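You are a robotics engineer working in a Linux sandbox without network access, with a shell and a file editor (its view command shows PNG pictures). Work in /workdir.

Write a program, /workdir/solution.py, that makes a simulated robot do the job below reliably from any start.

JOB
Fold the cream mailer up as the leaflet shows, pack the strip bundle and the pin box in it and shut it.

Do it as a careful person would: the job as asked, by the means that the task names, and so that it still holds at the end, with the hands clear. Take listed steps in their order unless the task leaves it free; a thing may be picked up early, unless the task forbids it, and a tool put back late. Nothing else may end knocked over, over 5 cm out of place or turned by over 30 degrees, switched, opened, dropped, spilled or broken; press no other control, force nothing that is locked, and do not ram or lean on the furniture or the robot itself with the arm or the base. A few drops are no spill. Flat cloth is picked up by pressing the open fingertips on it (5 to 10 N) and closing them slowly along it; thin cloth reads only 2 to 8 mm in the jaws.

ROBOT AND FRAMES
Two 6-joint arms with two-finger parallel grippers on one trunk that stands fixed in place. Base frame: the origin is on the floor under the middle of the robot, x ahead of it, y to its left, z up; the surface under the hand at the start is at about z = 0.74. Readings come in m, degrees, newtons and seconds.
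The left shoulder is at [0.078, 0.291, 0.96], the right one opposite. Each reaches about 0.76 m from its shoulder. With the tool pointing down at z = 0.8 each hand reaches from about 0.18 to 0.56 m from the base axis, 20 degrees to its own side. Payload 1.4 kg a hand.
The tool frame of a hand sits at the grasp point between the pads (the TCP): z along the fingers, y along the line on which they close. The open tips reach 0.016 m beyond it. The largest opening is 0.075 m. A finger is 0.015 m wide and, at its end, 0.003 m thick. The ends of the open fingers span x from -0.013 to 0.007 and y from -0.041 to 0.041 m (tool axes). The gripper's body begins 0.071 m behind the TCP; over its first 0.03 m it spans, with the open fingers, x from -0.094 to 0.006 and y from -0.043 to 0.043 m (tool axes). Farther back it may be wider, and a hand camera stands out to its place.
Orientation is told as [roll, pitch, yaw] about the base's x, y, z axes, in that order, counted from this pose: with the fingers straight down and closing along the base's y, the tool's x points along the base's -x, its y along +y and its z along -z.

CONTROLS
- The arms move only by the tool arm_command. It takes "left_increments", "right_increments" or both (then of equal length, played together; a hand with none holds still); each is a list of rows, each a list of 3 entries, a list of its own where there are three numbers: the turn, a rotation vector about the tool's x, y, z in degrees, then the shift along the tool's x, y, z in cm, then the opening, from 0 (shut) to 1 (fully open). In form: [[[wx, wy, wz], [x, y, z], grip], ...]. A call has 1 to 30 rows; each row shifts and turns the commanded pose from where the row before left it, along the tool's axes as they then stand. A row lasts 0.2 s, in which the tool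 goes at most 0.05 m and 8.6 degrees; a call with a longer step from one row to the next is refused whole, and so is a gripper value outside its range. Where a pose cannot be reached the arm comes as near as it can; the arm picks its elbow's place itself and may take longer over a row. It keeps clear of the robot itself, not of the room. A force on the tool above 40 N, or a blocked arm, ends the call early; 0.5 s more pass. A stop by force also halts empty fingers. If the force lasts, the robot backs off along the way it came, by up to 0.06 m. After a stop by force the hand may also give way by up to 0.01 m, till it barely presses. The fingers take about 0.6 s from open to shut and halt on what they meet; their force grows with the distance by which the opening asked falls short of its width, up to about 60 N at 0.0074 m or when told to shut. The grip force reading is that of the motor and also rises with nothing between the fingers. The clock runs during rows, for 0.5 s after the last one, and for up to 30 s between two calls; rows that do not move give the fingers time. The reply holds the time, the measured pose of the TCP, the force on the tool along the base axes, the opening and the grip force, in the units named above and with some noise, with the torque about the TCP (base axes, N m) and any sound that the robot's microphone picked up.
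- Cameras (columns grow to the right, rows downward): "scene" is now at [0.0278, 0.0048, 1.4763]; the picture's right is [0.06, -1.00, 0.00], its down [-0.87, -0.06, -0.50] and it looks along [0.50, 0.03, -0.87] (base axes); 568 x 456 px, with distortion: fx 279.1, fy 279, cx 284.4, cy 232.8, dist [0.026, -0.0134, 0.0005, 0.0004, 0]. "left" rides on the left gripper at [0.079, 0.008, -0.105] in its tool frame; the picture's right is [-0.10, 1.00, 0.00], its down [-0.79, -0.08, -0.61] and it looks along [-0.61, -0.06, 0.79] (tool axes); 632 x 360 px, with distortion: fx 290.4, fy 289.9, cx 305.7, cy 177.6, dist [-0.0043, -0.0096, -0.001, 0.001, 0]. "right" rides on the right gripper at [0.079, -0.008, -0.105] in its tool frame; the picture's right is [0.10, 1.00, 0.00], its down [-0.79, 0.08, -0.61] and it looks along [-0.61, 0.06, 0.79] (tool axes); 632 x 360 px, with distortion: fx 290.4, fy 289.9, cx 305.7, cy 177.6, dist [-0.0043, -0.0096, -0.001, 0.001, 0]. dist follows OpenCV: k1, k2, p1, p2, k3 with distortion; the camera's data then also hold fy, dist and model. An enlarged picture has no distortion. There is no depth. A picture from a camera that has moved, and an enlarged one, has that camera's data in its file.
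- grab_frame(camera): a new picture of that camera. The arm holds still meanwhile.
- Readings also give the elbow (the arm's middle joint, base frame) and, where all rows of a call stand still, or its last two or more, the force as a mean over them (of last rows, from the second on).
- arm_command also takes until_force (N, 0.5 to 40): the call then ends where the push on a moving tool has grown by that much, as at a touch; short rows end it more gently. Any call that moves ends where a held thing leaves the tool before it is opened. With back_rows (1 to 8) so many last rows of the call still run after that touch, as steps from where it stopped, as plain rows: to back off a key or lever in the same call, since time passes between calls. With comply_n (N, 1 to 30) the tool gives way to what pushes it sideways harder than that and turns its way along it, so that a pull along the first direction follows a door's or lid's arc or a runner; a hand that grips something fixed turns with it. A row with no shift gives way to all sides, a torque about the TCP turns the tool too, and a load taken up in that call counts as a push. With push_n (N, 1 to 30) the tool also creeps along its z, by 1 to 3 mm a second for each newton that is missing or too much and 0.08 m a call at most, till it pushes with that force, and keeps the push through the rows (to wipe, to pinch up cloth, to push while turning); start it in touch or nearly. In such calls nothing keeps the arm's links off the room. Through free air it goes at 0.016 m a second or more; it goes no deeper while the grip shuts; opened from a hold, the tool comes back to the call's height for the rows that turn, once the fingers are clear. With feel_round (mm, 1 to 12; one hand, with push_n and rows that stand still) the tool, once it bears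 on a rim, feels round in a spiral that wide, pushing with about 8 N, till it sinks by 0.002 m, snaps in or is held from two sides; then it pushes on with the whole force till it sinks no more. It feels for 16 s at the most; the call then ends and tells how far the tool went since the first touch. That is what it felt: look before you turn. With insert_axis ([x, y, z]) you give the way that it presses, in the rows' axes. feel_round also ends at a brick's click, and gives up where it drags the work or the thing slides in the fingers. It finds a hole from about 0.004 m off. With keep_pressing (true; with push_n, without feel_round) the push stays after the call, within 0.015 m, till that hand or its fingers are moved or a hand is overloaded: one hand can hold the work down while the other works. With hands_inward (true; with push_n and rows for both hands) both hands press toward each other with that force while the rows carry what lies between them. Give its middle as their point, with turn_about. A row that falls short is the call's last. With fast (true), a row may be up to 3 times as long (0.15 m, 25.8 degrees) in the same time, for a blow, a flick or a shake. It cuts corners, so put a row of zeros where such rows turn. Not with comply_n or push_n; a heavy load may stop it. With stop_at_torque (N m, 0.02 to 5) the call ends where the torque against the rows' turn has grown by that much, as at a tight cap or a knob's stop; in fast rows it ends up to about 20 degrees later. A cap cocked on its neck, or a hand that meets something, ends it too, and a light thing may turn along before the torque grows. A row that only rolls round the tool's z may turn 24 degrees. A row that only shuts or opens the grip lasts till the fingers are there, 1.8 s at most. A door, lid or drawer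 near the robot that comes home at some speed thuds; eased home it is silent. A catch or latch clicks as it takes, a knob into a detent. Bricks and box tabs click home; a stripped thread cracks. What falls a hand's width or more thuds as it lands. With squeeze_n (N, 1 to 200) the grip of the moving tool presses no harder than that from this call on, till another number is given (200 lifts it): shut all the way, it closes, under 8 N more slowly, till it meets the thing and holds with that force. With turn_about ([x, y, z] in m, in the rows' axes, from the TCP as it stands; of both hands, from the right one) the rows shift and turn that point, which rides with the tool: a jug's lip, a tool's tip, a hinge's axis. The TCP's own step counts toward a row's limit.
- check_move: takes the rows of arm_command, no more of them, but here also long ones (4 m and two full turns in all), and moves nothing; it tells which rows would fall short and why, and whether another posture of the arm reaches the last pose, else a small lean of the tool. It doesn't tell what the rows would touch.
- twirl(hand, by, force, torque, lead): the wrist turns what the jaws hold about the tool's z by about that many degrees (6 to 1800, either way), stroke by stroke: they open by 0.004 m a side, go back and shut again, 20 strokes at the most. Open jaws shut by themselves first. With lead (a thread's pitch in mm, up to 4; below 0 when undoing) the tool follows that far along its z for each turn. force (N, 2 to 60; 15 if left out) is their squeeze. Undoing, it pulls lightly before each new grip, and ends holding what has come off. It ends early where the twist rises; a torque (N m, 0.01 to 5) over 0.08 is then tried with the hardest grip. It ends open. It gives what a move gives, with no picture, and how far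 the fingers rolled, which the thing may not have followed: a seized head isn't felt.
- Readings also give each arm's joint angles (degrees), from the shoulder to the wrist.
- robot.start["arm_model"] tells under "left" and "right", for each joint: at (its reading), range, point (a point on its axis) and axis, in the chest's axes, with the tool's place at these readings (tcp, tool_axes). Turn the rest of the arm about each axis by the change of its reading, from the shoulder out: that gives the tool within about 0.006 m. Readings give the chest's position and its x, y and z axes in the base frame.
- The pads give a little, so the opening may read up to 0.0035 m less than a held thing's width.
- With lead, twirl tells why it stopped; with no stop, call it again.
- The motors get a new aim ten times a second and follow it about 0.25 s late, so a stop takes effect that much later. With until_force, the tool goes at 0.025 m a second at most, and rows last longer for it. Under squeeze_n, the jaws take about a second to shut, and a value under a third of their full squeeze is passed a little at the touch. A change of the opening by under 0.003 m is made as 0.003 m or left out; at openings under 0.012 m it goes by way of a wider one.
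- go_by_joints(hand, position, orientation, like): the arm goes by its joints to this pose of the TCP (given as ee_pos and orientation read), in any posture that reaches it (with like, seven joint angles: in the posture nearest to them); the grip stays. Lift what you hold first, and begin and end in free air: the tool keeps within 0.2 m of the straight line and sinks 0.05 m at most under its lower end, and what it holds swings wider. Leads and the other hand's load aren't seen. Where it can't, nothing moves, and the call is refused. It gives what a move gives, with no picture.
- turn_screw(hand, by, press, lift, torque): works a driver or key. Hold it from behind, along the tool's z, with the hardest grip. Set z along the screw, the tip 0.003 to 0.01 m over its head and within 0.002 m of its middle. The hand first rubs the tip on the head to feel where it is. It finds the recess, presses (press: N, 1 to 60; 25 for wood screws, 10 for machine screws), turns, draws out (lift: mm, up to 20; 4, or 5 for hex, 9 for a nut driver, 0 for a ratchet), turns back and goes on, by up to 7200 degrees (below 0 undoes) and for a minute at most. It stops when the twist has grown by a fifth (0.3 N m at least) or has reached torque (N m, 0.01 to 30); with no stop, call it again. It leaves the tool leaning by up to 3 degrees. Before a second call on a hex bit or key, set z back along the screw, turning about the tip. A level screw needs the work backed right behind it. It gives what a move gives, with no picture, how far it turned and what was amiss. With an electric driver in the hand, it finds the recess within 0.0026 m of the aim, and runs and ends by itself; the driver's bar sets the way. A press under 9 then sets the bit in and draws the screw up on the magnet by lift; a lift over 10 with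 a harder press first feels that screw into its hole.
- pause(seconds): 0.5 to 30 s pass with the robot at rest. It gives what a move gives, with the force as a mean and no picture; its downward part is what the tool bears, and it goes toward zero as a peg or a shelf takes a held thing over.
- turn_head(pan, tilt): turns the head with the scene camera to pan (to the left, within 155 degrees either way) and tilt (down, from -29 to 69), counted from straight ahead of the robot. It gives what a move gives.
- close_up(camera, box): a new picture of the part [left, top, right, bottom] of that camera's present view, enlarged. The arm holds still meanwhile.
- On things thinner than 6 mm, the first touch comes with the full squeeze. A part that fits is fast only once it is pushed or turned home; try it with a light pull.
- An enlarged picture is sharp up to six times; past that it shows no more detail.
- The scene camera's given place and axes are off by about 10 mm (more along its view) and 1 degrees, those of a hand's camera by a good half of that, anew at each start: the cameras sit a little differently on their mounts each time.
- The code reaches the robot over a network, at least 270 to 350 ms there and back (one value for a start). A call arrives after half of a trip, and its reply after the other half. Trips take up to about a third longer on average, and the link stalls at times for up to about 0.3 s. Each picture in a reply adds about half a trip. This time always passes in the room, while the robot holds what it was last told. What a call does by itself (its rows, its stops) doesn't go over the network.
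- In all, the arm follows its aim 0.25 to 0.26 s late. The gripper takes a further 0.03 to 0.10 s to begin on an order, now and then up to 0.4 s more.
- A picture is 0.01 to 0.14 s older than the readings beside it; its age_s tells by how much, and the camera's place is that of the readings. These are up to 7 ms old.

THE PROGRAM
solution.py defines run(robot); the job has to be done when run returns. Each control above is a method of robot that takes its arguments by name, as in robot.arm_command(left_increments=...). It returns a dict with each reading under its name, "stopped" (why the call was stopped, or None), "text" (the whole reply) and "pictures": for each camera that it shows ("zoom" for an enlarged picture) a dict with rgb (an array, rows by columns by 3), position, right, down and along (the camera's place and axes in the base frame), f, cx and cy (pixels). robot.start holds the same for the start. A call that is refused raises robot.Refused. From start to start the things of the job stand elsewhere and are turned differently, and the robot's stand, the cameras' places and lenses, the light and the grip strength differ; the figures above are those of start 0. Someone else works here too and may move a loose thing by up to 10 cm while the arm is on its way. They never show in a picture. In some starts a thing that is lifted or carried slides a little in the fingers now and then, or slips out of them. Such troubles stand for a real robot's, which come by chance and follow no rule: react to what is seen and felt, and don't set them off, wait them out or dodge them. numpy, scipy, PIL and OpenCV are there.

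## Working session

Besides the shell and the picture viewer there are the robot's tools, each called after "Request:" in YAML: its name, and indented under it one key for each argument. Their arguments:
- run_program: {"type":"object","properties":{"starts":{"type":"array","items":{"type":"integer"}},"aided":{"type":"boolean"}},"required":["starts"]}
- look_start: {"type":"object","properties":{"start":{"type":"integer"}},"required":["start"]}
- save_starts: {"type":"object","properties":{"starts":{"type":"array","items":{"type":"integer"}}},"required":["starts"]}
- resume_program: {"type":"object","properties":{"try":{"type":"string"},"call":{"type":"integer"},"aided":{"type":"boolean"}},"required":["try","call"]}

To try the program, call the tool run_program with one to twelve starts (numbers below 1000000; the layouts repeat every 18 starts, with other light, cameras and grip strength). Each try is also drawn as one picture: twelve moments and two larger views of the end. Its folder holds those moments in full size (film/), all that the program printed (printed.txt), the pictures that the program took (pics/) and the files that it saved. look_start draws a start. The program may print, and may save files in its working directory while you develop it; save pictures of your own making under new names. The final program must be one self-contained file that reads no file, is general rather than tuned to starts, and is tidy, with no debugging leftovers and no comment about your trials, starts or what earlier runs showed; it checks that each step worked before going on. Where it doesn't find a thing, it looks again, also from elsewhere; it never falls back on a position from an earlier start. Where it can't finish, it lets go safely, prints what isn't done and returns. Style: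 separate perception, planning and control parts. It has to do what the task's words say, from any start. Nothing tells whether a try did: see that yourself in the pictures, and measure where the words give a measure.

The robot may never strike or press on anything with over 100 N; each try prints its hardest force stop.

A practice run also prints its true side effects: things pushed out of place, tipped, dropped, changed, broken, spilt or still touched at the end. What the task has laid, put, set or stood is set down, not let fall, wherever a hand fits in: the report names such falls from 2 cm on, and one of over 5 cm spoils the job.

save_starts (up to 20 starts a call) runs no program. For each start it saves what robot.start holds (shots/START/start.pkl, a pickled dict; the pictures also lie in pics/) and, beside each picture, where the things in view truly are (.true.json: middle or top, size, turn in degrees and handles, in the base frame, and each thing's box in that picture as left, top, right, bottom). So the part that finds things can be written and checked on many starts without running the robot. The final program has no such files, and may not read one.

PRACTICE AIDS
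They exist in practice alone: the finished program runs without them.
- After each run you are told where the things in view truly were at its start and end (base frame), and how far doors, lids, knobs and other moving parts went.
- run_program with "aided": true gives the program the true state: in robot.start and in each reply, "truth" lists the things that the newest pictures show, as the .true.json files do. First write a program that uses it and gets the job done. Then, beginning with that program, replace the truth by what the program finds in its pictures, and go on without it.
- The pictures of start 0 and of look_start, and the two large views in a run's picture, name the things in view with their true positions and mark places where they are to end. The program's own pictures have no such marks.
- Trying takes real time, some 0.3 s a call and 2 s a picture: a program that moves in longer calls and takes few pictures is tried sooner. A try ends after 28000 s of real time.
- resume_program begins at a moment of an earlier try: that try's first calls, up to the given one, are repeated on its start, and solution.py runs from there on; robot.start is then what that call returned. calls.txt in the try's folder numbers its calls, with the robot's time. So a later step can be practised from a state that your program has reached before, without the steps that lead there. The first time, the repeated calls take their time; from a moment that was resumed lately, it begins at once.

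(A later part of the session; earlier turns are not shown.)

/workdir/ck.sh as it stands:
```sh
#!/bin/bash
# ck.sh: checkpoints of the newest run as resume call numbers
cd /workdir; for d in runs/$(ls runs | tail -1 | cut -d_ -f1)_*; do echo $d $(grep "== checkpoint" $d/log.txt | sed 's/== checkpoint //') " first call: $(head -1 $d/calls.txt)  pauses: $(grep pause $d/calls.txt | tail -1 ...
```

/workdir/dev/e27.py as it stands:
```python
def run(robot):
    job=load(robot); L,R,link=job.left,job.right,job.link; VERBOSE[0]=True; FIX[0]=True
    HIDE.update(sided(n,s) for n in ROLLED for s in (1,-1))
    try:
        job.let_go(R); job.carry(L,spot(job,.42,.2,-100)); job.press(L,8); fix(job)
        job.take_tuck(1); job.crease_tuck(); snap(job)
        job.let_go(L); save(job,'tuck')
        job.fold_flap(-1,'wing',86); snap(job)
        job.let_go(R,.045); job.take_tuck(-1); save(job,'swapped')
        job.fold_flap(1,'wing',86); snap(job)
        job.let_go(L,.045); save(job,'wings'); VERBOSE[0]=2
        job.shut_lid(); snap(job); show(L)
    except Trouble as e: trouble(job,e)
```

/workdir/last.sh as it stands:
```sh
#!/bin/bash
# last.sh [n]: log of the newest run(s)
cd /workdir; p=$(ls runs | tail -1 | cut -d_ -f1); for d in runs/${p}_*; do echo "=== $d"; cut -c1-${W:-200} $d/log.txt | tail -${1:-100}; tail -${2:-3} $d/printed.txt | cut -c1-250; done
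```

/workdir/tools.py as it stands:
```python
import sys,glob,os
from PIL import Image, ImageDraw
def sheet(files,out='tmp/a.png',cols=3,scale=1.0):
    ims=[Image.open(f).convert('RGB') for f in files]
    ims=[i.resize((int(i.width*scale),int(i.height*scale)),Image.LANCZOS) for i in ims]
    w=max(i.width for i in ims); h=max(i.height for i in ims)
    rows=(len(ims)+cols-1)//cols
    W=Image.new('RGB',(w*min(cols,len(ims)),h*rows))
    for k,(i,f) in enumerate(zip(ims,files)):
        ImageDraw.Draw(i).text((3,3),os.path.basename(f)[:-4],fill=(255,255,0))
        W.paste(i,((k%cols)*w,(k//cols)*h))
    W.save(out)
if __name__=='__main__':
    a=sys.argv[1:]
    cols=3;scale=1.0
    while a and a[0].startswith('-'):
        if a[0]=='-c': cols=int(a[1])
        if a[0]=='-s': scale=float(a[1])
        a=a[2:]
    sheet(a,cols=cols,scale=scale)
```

Request:
resume_program:
  try: "054_start12"
  call: 185
  aided: true

```text
start 12: the program ran to its end; ended at 536 s after 25 calls; force stops 0; side effects: none; picture: runs/055_start12/film.png
truly, at the start (base frame, m): cream mailer middle [0.396, 0.21, 0.741], turned 9.0 degrees; strip bundle middle [0.318, -0.092, 0.756], turned 101.0 degrees; cream mailer inside top [0.396, 0.214, 0.743], turned 9.0 degrees; pin box middle [0.406, -0.074, 0.756], turned 94.0 degrees; cream mailer left back ear middle [0.27, 0.276, 0.741], turned to 0.0 degrees (shut 90.0, open 0.0); cream mailer left outer wall middle [0.275, 0.191, 0.741], turned to -0.0 degrees (shut 90.0, open 0.0); cream mailer back wall middle [0.383, 0.295, 0.741], turned to -0.0 degrees (shut 90.0, open 0.0); cream mailer left wall top middle [0.242, 0.186, 0.741], turned to 0.0 degrees (shut 90.0, open 0.0); cream mailer left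 lid wing middle [0.267, 0.363, 0.741], turned to 0.0 degrees (shut 90.0, open 0.0); cream mailer left inner wall middle [0.21, 0.181, 0.741], turned to 0.0 degrees (shut 90.0, open 0.0); cream mailer lid middle [0.37, 0.378, 0.741], turned to -0.0 degrees (shut 90.0, open 0.0); cream mailer left front ear middle [0.296, 0.108, 0.741], turned to -0.0 degrees (shut 90.0, open 0.0); cream mailer front wall middle [0.41, 0.125, 0.741], turned to 0.0 degrees (shut 90.0, open 0.0); cream mailer right back ear middle [0.496, 0.311, 0.741], turned to 0.0 degrees (shut 90.0, open 0.0); cream mailer tuck flap middle [0.357, 0.458, 0.741], turned to -0.0 degrees (shut 90.0, open 0.0); cream mailer right lid wing middle [0.472, 0.395, 0.741], turned to 0.0 degrees (shut 90.0, open 0.0)
truly, at the end (base frame, m): cream mailer middle [0.362, 0.135, 0.741], turned -71.0 degrees; strip bundle middle [0.318, -0.092, 0.756], turned 101.0 degrees; cream mailer inside top [0.365, 0.136, 0.743], turned -71.0 degrees; pin box middle [0.406, -0.074, 0.756], turned 94.0 degrees; cream mailer tuck flap middle [0.41, 0.151, 0.936], turned to -0.3 degrees (shut 90.0, open 0.0); cream mailer left lid wing middle [0.379, 0.25, 0.856], turned to 1.5 degrees (shut 90.0, open 0.0); cream mailer lid middle [0.413, 0.152, 0.855], turned to 1.5 degrees (shut 90.0, open 0.0); cream mailer right lid wing middle [0.446, 0.054, 0.856], turned to 1.2 degrees (shut 90.0, open 0.0); cream mailer left wall top middle [0.332, 0.22, 0.801], turned to 80.1 degrees (shut 90.0, open 0.0); cream mailer left back ear middle [0.362, 0.23, 0.769], turned to 89.5 degrees (shut 90.0, open 0.0); cream mailer left outer wall middle [0.331, 0.223, 0.771], turned to 89.6 degrees (shut 90.0, open 0.0); cream mailer left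 inner wall middle [0.334, 0.216, 0.773], turned to 99.1 degrees (shut 90.0, open 0.0); cream mailer right wall top middle [0.391, 0.049, 0.801], turned to 80.5 degrees (shut 90.0, open 0.0); cream mailer back wall middle [0.415, 0.153, 0.771], turned to 90.5 degrees (shut 90.0, open 0.0); cream mailer right inner wall middle [0.39, 0.053, 0.773], turned to 98.7 degrees (shut 90.0, open 0.0); cream mailer right outer wall middle [0.392, 0.046, 0.771], turned to 89.6 degrees (shut 90.0, open 0.0)
truly, parts that move: cream mailer left back ear turns from 90 (shut) to 0 (open) degrees: 0 at the start, 0 to 89.7 on the way, 89.5 at the end; cream mailer left outer wall turns from 90 (shut) to 0 (open) degrees: -0 at the start, -0 to 90.2 on the way, 89.6 at the end; cream mailer back wall turns from 90 (shut) to 0 (open) degrees: -0 at the start, -0 to 90.5 on the way, 90.5 at the end; cream mailer left wall top turns from 90 (shut) to 0 (open) degrees: 0 at the start, 0 to 98.3 on the way, 80.1 at the end; cream mailer left lid wing turns from 90 (shut) to 0 (open) degrees: 0 at the start, -0.3 to 1.5 on the way, 1.5 at the end; cream mailer left inner wall turns from 90 (shut) to 0 (open) degrees: 0 at the start, 0 to 108.4 on the way, 99.1 at the end; cream mailer lid turns from 90 (shut) to 0 (open) degrees: -0 at the start, -4.1 to 1.5 on the way, 1.5 at the end; cream mailer left front ear turns from 90 (shut) to 0 (open) degrees: -0 at the start, -0 to 97.1 on the way, 89.5 at the end
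```

```bash
cd /workdir; W=200 ./last.sh; ./ck.sh; d=runs/$(ls runs | tail -1); python3 tools.py -c 4 -s 0.6 $d/pics/*zoom.png
```

```text
=== runs/055_start12
resumed from /workdir/states/457.2_0.4042_0.2856_0.7794_0.3898_0.1218_0.7813.pkl 0.0003
    look r [(10, 22)] [-0.06 -0.02  0.12  0.06] lid=-7(0) tuck=-0(1)
  6 r1202      miss [ 5.4 -4.7 43.4] [ 4.9 -4.4 -1.3] F [-0.4 -1.2  0.1] w 0.0 g 36.3 front=89 back=89 wing+=1 | [0.426, 0.198, 0.742] -101.0 t0
  7 r1207      miss [  9.3 -13.9  57.4] [ 6.6 -5.5 -2.9] F [-1.1 -3.   3. ] w 0.0 g 36.2 front=89 back=89 lid=-4 wing+=1 | [0.426, 0.198, 0.742] -101.0 t0
  9 r1209      miss [ 4.2 -4.1 38.5] [ 4.5 -3.7 -1.1] F [-0.7 -0.3 -2.7] w 0.0 g 36.6 front=89 back=89 lid=1 wing+=1 | [0.426, 0.198, 0.742] -101.0 t0
== checkpoint tuck: call 12
    look l [(9, 12)] [ 0.01  1.25 -0.93 -0.46] wing-=42(-0) lid=2(1)
 16 l1149      miss [ 5.4 -1.9  4.6] [-0.6 -1.6  0.4] F [-3.5 -1.6  0.7] w 0.0 g 38.8 front=89 back=90 lid=2 wing+=1 wing-=2 | [0.392, 0.172, 0.741] -87.0 t0
 18 l1152      miss [-0.1 -0.5  0.9] [-0.  -0.1 -0.1] F [ 0.6 -0.9 -2.4] w 0.0 g 39.1 back=90 lid=2 wing+=1 wing-=2 | [0.391, 0.171, 0.741] -86.0 t0
    look l [(3, 34)] [-0.24  1.79  1.36  0.01] wing-=58(2) lid=1(2)
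 21 l1149      miss [6.9 2.3 1.5] [ 0.4 -1.7  0.2] F [-3.3 -0.3  1.9] w 0.0 g 39.2 front=89 back=90 lid=2 wing+=1 wing-=2 | [0.363, 0.135, 0.741] -72.0 t0
 23 l1152      miss [-0.4 -1.3  1.3] [-0.2 -0.2 -0.3] F [ 1.2  1.5 -2.2] w 0.0 g 39.8 back=90 lid=2 wing+=1 wing-=2 | [0.362, 0.135, 0.741] -71.0 t0
    look l [(2, 36)] [-0.17  0.91 -0.47  0.03] wing-=58(2) lid=1(2)
TROUBLE the left arm does not reach ['run:1341', 'fold_flap:1149', '_shown:1296', 'play:1010', 'follow:912', 'orders:905']
runs/055_start12 tuck: call 12  first call: 1 2.2 s arm_command  pauses: 126 138 149 156 161 168 172 185 193 197 202 207 
```

View /workdir/tmp/a.png

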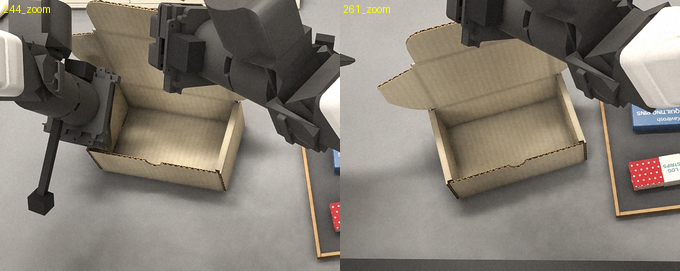

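```bash
cd /workdir && wc -l src/*.py dev/dev.py dev/e27.py && cat src/a_geo.py src/b_model.py
```

```text
  120 src/a_geo.py
  122 src/b_model.py
  224 src/c_vision.py
  108 src/d_plan.py
  152 src/d_steps.py
  232 src/e_arm.py
  271 src/f_job.py
  104 dev/dev.py
   13 dev/e27.py
 1346 total
import math
import re
from collections import namedtuple

import cv2
import numpy as np
from scipy.ndimage import map_coordinates
from scipy.optimize import least_squares
from scipy.sparse.csgraph import shortest_path
from scipy.spatial import cKDTree
from scipy.spatial.distance import cdist
from scipy.spatial.transform import Rotation

MM = 0.001
X, Y, Z = np.eye(3)


class Trouble(Exception):
    """A step cannot be carried on as planned."""


# ================================================================ geometry

def mm(x, y, z=0.0):
    return np.array([x, y, z]) * MM


def unit(v):
    v = np.asarray(v, float)
    return v / np.linalg.norm(v)


def turn(axis, degrees):
    x, y, z = unit(axis)
    K = np.array([[0, -z, y], [z, 0, -x], [-y, x, 0]])
    a = np.radians(degrees)[..., None, None]
    return np.eye(3) + np.sin(a) * K + (1 - np.cos(a)) * (K @ K)


def turn_vector(R):
    return Rotation.from_matrix(R).as_rotvec()


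def angle_between(A, B):
    return math.degrees(np.linalg.norm(turn_vector(A[:3, :3].T @ B[:3, :3])))


def wrapped(degrees):
    return (degrees + 180) % 360 - 180


def pose(R, p):
    T = np.zeros(np.shape(R)[:-2] + (4, 4))
    T[..., :3, :3], T[..., :3, 3], T[..., 3, 3] = R, p, 1
    return T


def inverse(T):
    return pose(T[:3, :3].T, -T[:3, :3].T @ T[:3, 3])


def carried(T, points):
    return np.asarray(points, float) @ T[:3, :3].T + T[:3, 3]


def shifted(T, by):
    return pose(T[:3, :3], T[:3, 3] + by)


def swung(axis, degrees, about):
    R = turn(axis, degrees)
    return pose(R, about - R @ about)


def between(A, B, share):
    R = A[:3, :3] @ Rotation.from_rotvec(share * turn_vector(A[:3, :3].T @ B[:3, :3])).as_matrix()
    return pose(R, A[:3, 3] + share * (B[:3, 3] - A[:3, 3]))


def twist(d, about):
    """The motion made of a small turn d[:3] about a point and a shift d[3:]."""
    R = Rotation.from_rotvec(d[:3]).as_matrix()
    return pose(R, about - R @ about + d[3:])


def untwist(A, B, about):
    """The turn about a point and the shift that take pose B to pose A."""
    D = A @ inverse(B)
    return np.r_[turn_vector(D[:3, :3]), carried(D, about) - about]


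def spread(degrees, millimetres):
    """Standard deviations of a pose: three turns, three shifts."""
    return np.r_[np.radians(np.broadcast_to(degrees, 3)), MM * np.broadcast_to(millimetres, 3)]


def heading(v):
    return math.degrees(math.atan2(v[1], v[0]))


def level(degrees):
    return turn(Z, degrees)[:, 0]


def in_polygon(xy, loop):
    a, b = loop[None], np.roll(loop, -1, 0)[None]
    x, y = xy[:, :1], xy[:, 1:2]
    spans = (a[..., 1] > y) != (b[..., 1] > y)
    cross = a[..., 0] + (y - a[..., 1]) * (b[..., 0] - a[..., 0]) / (b[..., 1] - a[..., 1] + 1e-12)
    return np.sum(spans & (x < cross), 1) % 2 == 1


def fill(loop, step):
    """Points all over a polygon and along its sides."""
    low, high = loop.min(0), loop.max(0)
    grid = np.stack(np.meshgrid(*[np.arange(a + step / 2, b, step) for a, b in zip(low, high)]), -1).reshape(-1, 2)
    sides = [np.linspace(a, b, math.ceil(np.linalg.norm(b - a) / step), endpoint=False) for a, b in zip(loop, np.roll(loop, -1, 0))]
    return np.vstack([grid[in_polygon(grid, loop)]] + sides)


# ================================================================ the mailer
HALF = 0.0015   # half the board's thickness


def _arc(cx, cy, rx, ry, a0, a1, n):
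    return [(cx + rx * math.cos(a), cy + ry * math.sin(a)) for a in np.radians(np.linspace(a0, a1, n))]


def _mirror(pts):
    return [(-x, y) for x, y in pts]


def _panels():
    """name -> (parent, hinge point, hinge axis, outline in mm, indices of outline edges that are creases)."""
    notch = _arc(0, -115, 11, 11, 180, 0, 7)
    tuck = [(77.4, 225.3)] + _arc(53.4, 253.9, 24, 24, 0, 90, 5)
    out = {
        'floor': (None, (0, 0), (1, 0), [(-93.3, -56.5), (93.3, -56.5), (93.3, 56.5), (-93.3, 56.5)], (0, 1, 2, 3)),
        'front': ('floor', (0, -56.5), (-1, 0), [(-90, -56.5), (-90, -115)] + notch + [(90, -115), (90, -56.5)], (-1,)),
        'back': ('floor', (0, 56.5), (1, 0), [(90, 56.5), (90, 115.6), (-90, 115.6), (-90, 56.5)], (1, -1)),
        'lid': ('back', (0, 115.6), (1, 0), [(82, 115.6), (82, 225.3), (-82, 225.3), (-82, 115.6)], (0, 1, 2, 3)),
        'tuck': ('lid', (0, 225.3), (1, 0), tuck + _mirror(tuck)[::-1], (-1,)),
    }
    ear = [(89.8, 59.6), (138.2, 59.6), (142, 63.2), (142, 97.6), (117, 111.4), (89.8, 113.4)]
    side = {
        'ear_f': ('front', 89.8, [(x, -y) for x, y in ear], (-1,)),
        'ear_b': ('back', 89.8, ear, (-1,)),
        'outer': ('floor', 93.3, [(93.3, -58), (152.2, -58), (152.2, 58), (93.3, 58)], (1, 3)),
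        'top': ('outer', 152.2, [(152.2, -53.8), (158.8, -53.5), (158.8, 53.5), (152.2, 53.8)], (1, 3)),
        'inner': ('top', 158.8, [(158.8, -53.5), (215.7, -50.8), (215.7, 50.8), (158.8, 53.5)], (-1,)),
        'wing': ('lid', 82, [(82, 117.6), (90, 119.4), (99.5, 123.8), (109.5, 132.4), (120, 144.7), (131.8, 165),
                             (131.8, 201), (82, 218.7)], (-1,)),
    }
    for s, tag in ((1, '+'), (-1, '-')):
        for name, (parent, x, pts, creases) in side.items():
            parent += tag if parent in side else ''
            out[name + tag] = (parent, (s * x, 0), (0, -s), pts if s > 0 else _mirror(pts), creases)
    return out


PANELS = _panels()
NAMES = list(PANELS)
FOLDS = NAMES[1:]
SLOTS = [[(sx * 84.6, sy * 18.0), (sx * 89.2, sy * 18.0), (sx * 89.2, sy * 41.4), (sx * 84.6, sy * 41.4)]
         for sx in (1, -1) for sy in (1, -1)]


ROLLED = {'ear_f': 90, 'ear_b': 90, 'outer': 90, 'top': 80, 'inner': 99}     # the creases of a finished side wall


def sided(name, side):
    return name + '+-'[side < 0]


class Shape:
    """Outlines of the panels in metres, with the points along their cut edges that the pictures are matched to."""

    def __init__(self):
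        self.outline, self.hinge, self.below = {}, {}, {}
        points, normals, owners = [], [], []
        for k, (name, (parent, at, axis, outline, creases)) in enumerate(PANELS.items()):
            self.outline[name] = np.array(outline, float) / 1000
            self.hinge[name] = (np.r_[np.array(at) / 1000, 0], np.r_[np.array(axis, float), 0])
            self.below[name] = self.below[parent] + [name] if parent else []
            loops = [(self.outline[name], [c % len(outline) for c in creases], 1)]
            if name == 'floor':
                loops += [(np.array(slot) / 1000, [0, 2], -1) for slot in SLOTS]
            if name in ('front', 'back'):
                loops[0][1].extend([0, len(outline) - 2])
            for loop, skip, side in loops:
                nxt = np.roll(loop, -1, 0)
                side *= np.sign(np.sum(loop[:, 0] * nxt[:, 1] - loop[:, 1] * nxt[:, 0]))
                for i, (a, b) in enumerate(zip(loop, nxt)):
                    if i in skip:
                        continue
                    length = np.linalg.norm(b - a)
                    count = max(1, round(length / 0.006))
                    for s in (np.arange(count) + 0.5) / count:
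                        points.append(np.r_[a + s * (b - a), 0])
                        normals.append(side * np.array([b[1] - a[1], a[0] - b[0], 0]) / length)
                        owners.append(k)
        self.points, self.normals, self.owners = np.array(points), np.array(normals), np.array(owners)
        self.sheet = {name: fill(loop, 0.008) @ np.eye(3)[:2] for name, loop in self.outline.items()}
        self.moved_by = np.array([[fold in self.below[name] for fold in FOLDS] for name in NAMES])


SHAPE = Shape()


class Mailer:
    """Where the mailer's floor lies (T) and how far each crease is folded (degrees)."""

    def __init__(self, T, angles=None):
        self.T = T.copy()
        self.angles = {name: 0.0 for name in FOLDS}
        self.angles.update(angles or {})

    def with_angles(self, changes):
        return Mailer(self.T, {**self.angles, **changes})

    def frames(self):
        out = {'floor': self.T}
        for name in FOLDS:
            at, axis = SHAPE.hinge[name]
            R = turn(axis, self.angles[name])
            out[name] = out[PANELS[name][0]] @ pose(R, at - R @ at)
        return out

    def at(self, x, y, z=0.0, panel='floor'):
        """The place of a point given in mm on the flat blank, carried along by a panel."""
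        T = self.T if panel == 'floor' else self.frames()[panel]
        return carried(T, mm(x, y, z))

    def cloud(self):
        return np.vstack([carried(T, SHAPE.sheet[name]) for name, T in self.frames().items()])


def springs_back_to(degrees):
    """The angle at which a crease comes to rest after it was held folded so far for a few seconds."""
    return max(0.0, 0.62 * degrees - 8)
```

```bash
cd /workdir && cat src/c_vision.py
```

```text
# ================================================================ perception

class View:
    """A picture, with its camera's lens and pose (x right, y down, z along)."""

    def __init__(self, picture):
        self.rgb = np.asarray(picture['rgb'])
        U, _, V = np.linalg.svd(np.c_[picture['right'], picture['down'], picture['along']])
        self.told = pose(U @ V, picture['position'])
        self.T = self.told.copy()
        self.f = np.array([picture['f'], picture.get('fy', picture['f'])], float)
        self.c = np.array([picture['cx'], picture['cy']], float)
        self.dist = np.array(picture.get('dist', np.zeros(5)), float)
        self.size = np.array(self.rgb.shape[1::-1])
        self.smooth = cv2.GaussianBlur(self.rgb.astype(np.float32), (0, 0), 0.7)
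        self.light = np.log(self.smooth[..., 0] + 25)
        self.hidden = np.zeros(self.rgb.shape[:2], bool)
        self.spread = spread(1e-4, 1e-3)

    def local(self, points):
        return (points - self.T[:3, 3]) @ self.T[:3, :3]

    def pixel(self, C):
        z = np.maximum(C[..., 2], 1e-3)
        x, y = np.clip(C[..., 0] / z, -1.6, 1.6), np.clip(C[..., 1] / z, -1.6, 1.6)
        k1, k2, p1, p2, k3 = self.dist
        r2 = x * x + y * y
        k = 1 + r2 * (k1 + r2 * (k2 + r2 * k3))
        xy = np.stack([x * k + 2 * p1 * x * y + p2 * (r2 + 2 * x * x),
                       y * k + p1 * (r2 + 2 * y * y) + 2 * p2 * x * y], -1)
        return xy * self.f + self.c

    def project(self, points):
        return self.pixel(self.local(points))

    def rays(self, uv):
        uv = np.asarray(uv, float)
        C = np.concatenate([(uv - self.c) / self.f, np.ones(uv.shape[:-1] + (1,))], -1)
        for _ in range(5):
            C[..., :2] += (uv - self.pixel(C)) / self.f
        return C @ self.T[:3, :3].T

    def on_plane(self, uv, z):
        d = self.rays(uv)
        return self.T[:3, 3] + d * ((z - self.T[2, 3]) / d[..., 2:])

    def sample(self, image, uv):
        return map_coordinates(image, [uv[..., 1], uv[..., 0]], order=1, mode='nearest')

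    def open_at(self, uv, margin=3):
        inside = np.all((uv > margin) & (uv < self.size - 1 - margin), -1)
        ij = np.clip(np.rint(uv).astype(int), 0, self.size - 1)
        return inside & ~self.hidden[ij[..., 1], ij[..., 0]]

    def slope(self, points, normals):
        """How far each point moves along its image normal (pixels) for a shift of the point (m)."""
        C, n = self.local(points), normals * self.f
        return (np.c_[n, -np.sum(n * C[:, :2], 1) / C[:, 2]] / C[:, 2:]) @ self.T[:3, :3].T

    def hide(self, points, margin=3):
        """Marks the hull of some points as hidden."""
        points = points[self.local(points)[:, 2] > 0.004]
        if len(points) > 2:
            mask = np.zeros(self.hidden.shape, np.uint8)
            hull = cv2.convexHull(np.rint(self.project(points)).astype(np.int32))
            cv2.fillConvexPoly(mask, hull, 1)
            cv2.polylines(mask, [hull], True, 1, 2 * margin + 1)
            self.hidden |= mask > 0

    def hide_balls(self, balls):
        mask, C = np.zeros(self.hidden.shape, np.uint8), self.local(balls[:, :3])
        for (u, v), centre, radius in zip(self.pixel(C), C, balls[:, 3]):
            if centre[2] > 0.4 * np.linalg.norm(centre):
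                cv2.circle(mask, (round(u), round(v)), round(self.f[0] * (radius + 0.003) / centre[2]), 1, -1)
        self.hidden |= mask > 0


def find_edges(view, image, uv, normals, reach):
    """Along each normal, the offset in pixels of the best high-to-low step, and whether there is one."""
    s = np.arange(-reach - 1, reach + 1.01, 0.5)
    line = uv[:, None] + normals[:, None] * s[None, :, None]
    across = normals[:, None, ::-1] * [1, -1]
    value = sum(view.sample(image, line + k * across) for k in (-1.5, 0, 1.5)) / 3
    drop = value[:, :-4] - value[:, 4:]
    s = s[2:-2]
    peak = (drop[:, 1:-1] >= drop[:, :-2]) & (drop[:, 1:-1] >= drop[:, 2:]) & view.open_at(line[:, 3:-3])
    score = np.where(peak, np.minimum(drop[:, 1:-1], 0.2) * np.exp(-0.5 * (s[1:-1] / reach) ** 2), 0)
    k = score.argmax(1) + 1
    i = np.arange(len(k))
    a, b, c = drop[i, k - 1], drop[i, k], drop[i, k + 1]
    fine = np.clip(0.5 * (a - c) / np.minimum(a - 2 * b + c, -1e-9), -0.5, 0.5)
    return s[k] + 0.5 * fine, score.max(1) > 0.03


def robust_step(J, errors, H0, pull, reach):
    """One step of a fit that discounts stray edges; gives the step and its information matrix."""
    step = np.zeros(len(H0))
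    for scale in (reach, 0.5 * reach, 0.3 * reach, 0.3 * reach):
        w = 1 / (1 + ((errors - J @ step) / max(scale, 0.7)) ** 2) ** 2 / max(1.0, 0.4 * reach) ** 2
        H = H0 + J.T @ (J * w[:, None])
        step = np.linalg.solve(H, J.T @ (w * errors) - H0 @ pull)
    return step, H


# The outline of one finger as the hand's camera sees it: tool x, distance from the pad, tool z (mm).
FINGER_OUTLINE = np.array([(-45, 1.7, -29), (-7.2, 0, 16), (6, 0, 16), (6, 2.6, 16), (6.1, 7.3, -10.6), (6.6, 24.5, -52.9)])
TIP = np.array([0, 0, 0.016])


def fit_mount(view, mount, width):
    """The camera's pose in the tool frame, from where the open fingers show. None if they do not."""
    cuts = [(i, (k + 0.5) / count) for i, count in enumerate((14, 4, 1, 10, 14)) for k in range(count)]
    along = np.array([FINGER_OUTLINE[i + 1] - FINGER_OUTLINE[i] for i, _ in cuts]) * MM
    points = np.array([FINGER_OUTLINE[i] * MM + s * d for (i, s), d in zip(cuts, along)]) + Y * width / 2
    points, along = np.r_[points, points * [1, -1, 1]], np.r_[along, along * [-1, 1, -1]]
    dark = -np.log(view.smooth.mean(2) + 60)
    H0 = np.diag(spread(0.5, 6) ** -2)
    view.T = mount.copy()
    for reach in (30, 25, 20, 14, 10, 6, 4, 3, 2, 2):
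        uv = view.project(points)
        t = view.project(points + 0.01 * along) - uv
        normals = t[:, ::-1] * [1, -1] / np.linalg.norm(t, axis=1, keepdims=True)
        normals *= np.sign(normals[25, 0])
        offset, ok = find_edges(view, dark, uv, normals, reach)
        g = view.slope(points, normals)
        step, _ = robust_step(-np.c_[np.cross(points - TIP, g), g][ok], offset[ok], H0, untwist(view.T, mount, TIP), reach)
        view.T = twist(step, TIP) @ view.T
    return view.T.copy() if np.mean(ok & (np.abs(offset) < 1.2)) > 0.8 else None


def block(x, y, z):
    return np.array([(a, b, c) for a in x for b in y for c in z], float) * MM


def hand_parts(width):
    """The gripper as convex parts (corner points in the tool frame)."""
    sections = [(16, -7.2, 0, 2.6), (-10.6, -29.5, 1, 7.3), (-38, -53, 2, 18.5), (-56, -94, 2.5, 25), (-64, -94, 2.5, 25)]
    rings = [block((back, 6.3), (inner, outer), (z,)) + Y * width / 2 for z, back, inner, outer in sections]
    finger = [np.r_[a, b] for a, b in zip(rings, rings[1:])]
    rack = max(48, width / 2 / MM + 25)
    return finger + [part * [1, -1, 1] for part in finger] + [
        block((-96, 8), (-rack, rack), (-62, -92)), block((-74, -14), (-30, 30), (-92, -190)),
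        block((72, 98), (-14, 14), (-100, -130)), block((-14, 72), (-8, 8), (-116, -130))]


def edge_points(mailer, view):
    """The cut edges as a view should show them: places, pixels, outward image normals, owners."""
    frames = mailer.frames()
    F = np.array([frames[name] for name in NAMES])[SHAPE.owners]
    eye = view.T[:3, 3]
    P = np.einsum('nij,nj->ni', F[:, :3, :3], SHAPE.points) + F[:, :3, 3]
    ray = P - eye
    facing = -np.sum(ray * F[:, :3, 2], 1) / np.linalg.norm(ray, axis=1)
    P = P + F[:, :3, 2] * (HALF * np.sign(facing))[:, None]
    out = np.einsum('nij,nj->ni', F[:, :3, :3], SHAPE.normals)
    uv = view.project(P)
    ok = view.open_at(uv) & (view.local(P)[:, 2] > 0.03) & (np.abs(facing) > 0.08)
    for k, name in enumerate(NAMES):
        W = inverse(frames[name])
        e, q = carried(W, eye), carried(W, P)
        near = np.flatnonzero(ok & (SHAPE.owners != k) & (q[:, 2] * np.sign(e[2]) < 0.5 * HALF))
        s = (e[2] - HALF * np.sign(e[2])) / (e[2] - q[near, 2])
        ok[near[in_polygon(e[:2] + s[:, None] * (q[near, :2] - e[:2]), SHAPE.outline[name])]] = False
    along = view.project(P + 0.001 * np.cross(F[:, :3, 2], out)) - uv
    n = along[:, ::-1] * [1, -1] / (np.linalg.norm(along, axis=1, keepdims=True) + 1e-9)
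    n *= np.sign(np.sum(n * (view.project(P + 0.001 * out) - uv), 1))[:, None]
    return P[ok], uv[ok], n[ok], SHAPE.owners[ok]


def fit_mailer(start, views, box_spread, angle_spread, reaches=(10, 6, 4, 3, 2, 2)):
    """Moves the mailer, its creases and the cameras till the cut edges lie on those in the pictures."""
    m = Mailer(start.T, start.angles)
    nf = len(FOLDS)
    size = 6 + nf + 6 * len(views)
    sd = np.concatenate([box_spread, np.radians([angle_spread.get(name, 0.01) for name in FOLDS])] + [v.spread for v in views])
    first = [v.T.copy() for v in views]
    for reach in reaches:
        frames = m.frames()
        pull = np.concatenate([untwist(m.T, start.T, m.T[:3, 3]), np.radians([m.angles[k] - start.angles[k] for k in FOLDS])]
                              + [untwist(v.T, T, v.T[:3, 3]) for v, T in zip(views, first)])
        rows, errors, m.support = [], [], []
        for i, v in enumerate(views):
            P, uv, n, owner = edge_points(m, v)
            offset, ok = find_edges(v, v.light, uv, n, reach) if len(P) else (np.zeros(0), np.zeros(0, bool))
            m.support.append((int(np.sum(ok & (np.abs(offset) < 1.2))), len(ok)))
            P, n, owner = P[ok], n[ok], owner[ok]
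            g = v.slope(P, n)
            J = np.zeros((len(P), size))
            J[:, :6] = np.c_[np.cross(P - m.T[:3, 3], g), g]
            for j, name in enumerate(FOLDS):
                T, (at, axis) = frames[name], SHAPE.hinge[name]
                J[:, 6 + j] = SHAPE.moved_by[owner, j] * (np.cross(P - carried(T, at), g) @ (T[:3, :3] @ axis))
            J[:, 6 + nf + 6 * i:12 + nf + 6 * i] = -np.c_[np.cross(P - v.T[:3, 3], g), g]
            rows.append(J)
            errors.append(offset[ok])
        step, H = robust_step(np.vstack(rows), np.concatenate(errors), np.diag(sd ** -2), pull, reach)
        m.T = twist(step[:6], m.T[:3, 3]) @ m.T
        for j, name in enumerate(FOLDS):
            m.angles[name] += math.degrees(step[6 + j])
        for i, v in enumerate(views):
            v.T = twist(step[6 + nf + 6 * i:12 + nf + 6 * i], v.T[:3, 3]) @ v.T
    m.cov = np.linalg.inv(H)
    return m


def agreement(mailer, views):
    """How many more of the expected edge points are found in the pictures than are missed."""
    total = 0
    for view in views:
        _, uv, normals, _ = edge_points(mailer, view)
        if len(uv):
            offset, ok = find_edges(view, view.light, uv, normals, 2.5)
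            total += np.sum(2 * ok * np.exp(-0.5 * (offset / 1.5) ** 2) - 0.8)
    return total


def search_folds(mailer, views, ranges):
    """Tries each doubtful crease over its range of angles, and keeps those that suit the pictures best."""
    for name, (low, high) in ranges.items():
        trials = [mailer.with_angles({name: angle}) for angle in np.arange(low, high + 1, 2.5)]
        mailer = max(trials, key=lambda trial: agreement(trial, views))
    return mailer
```

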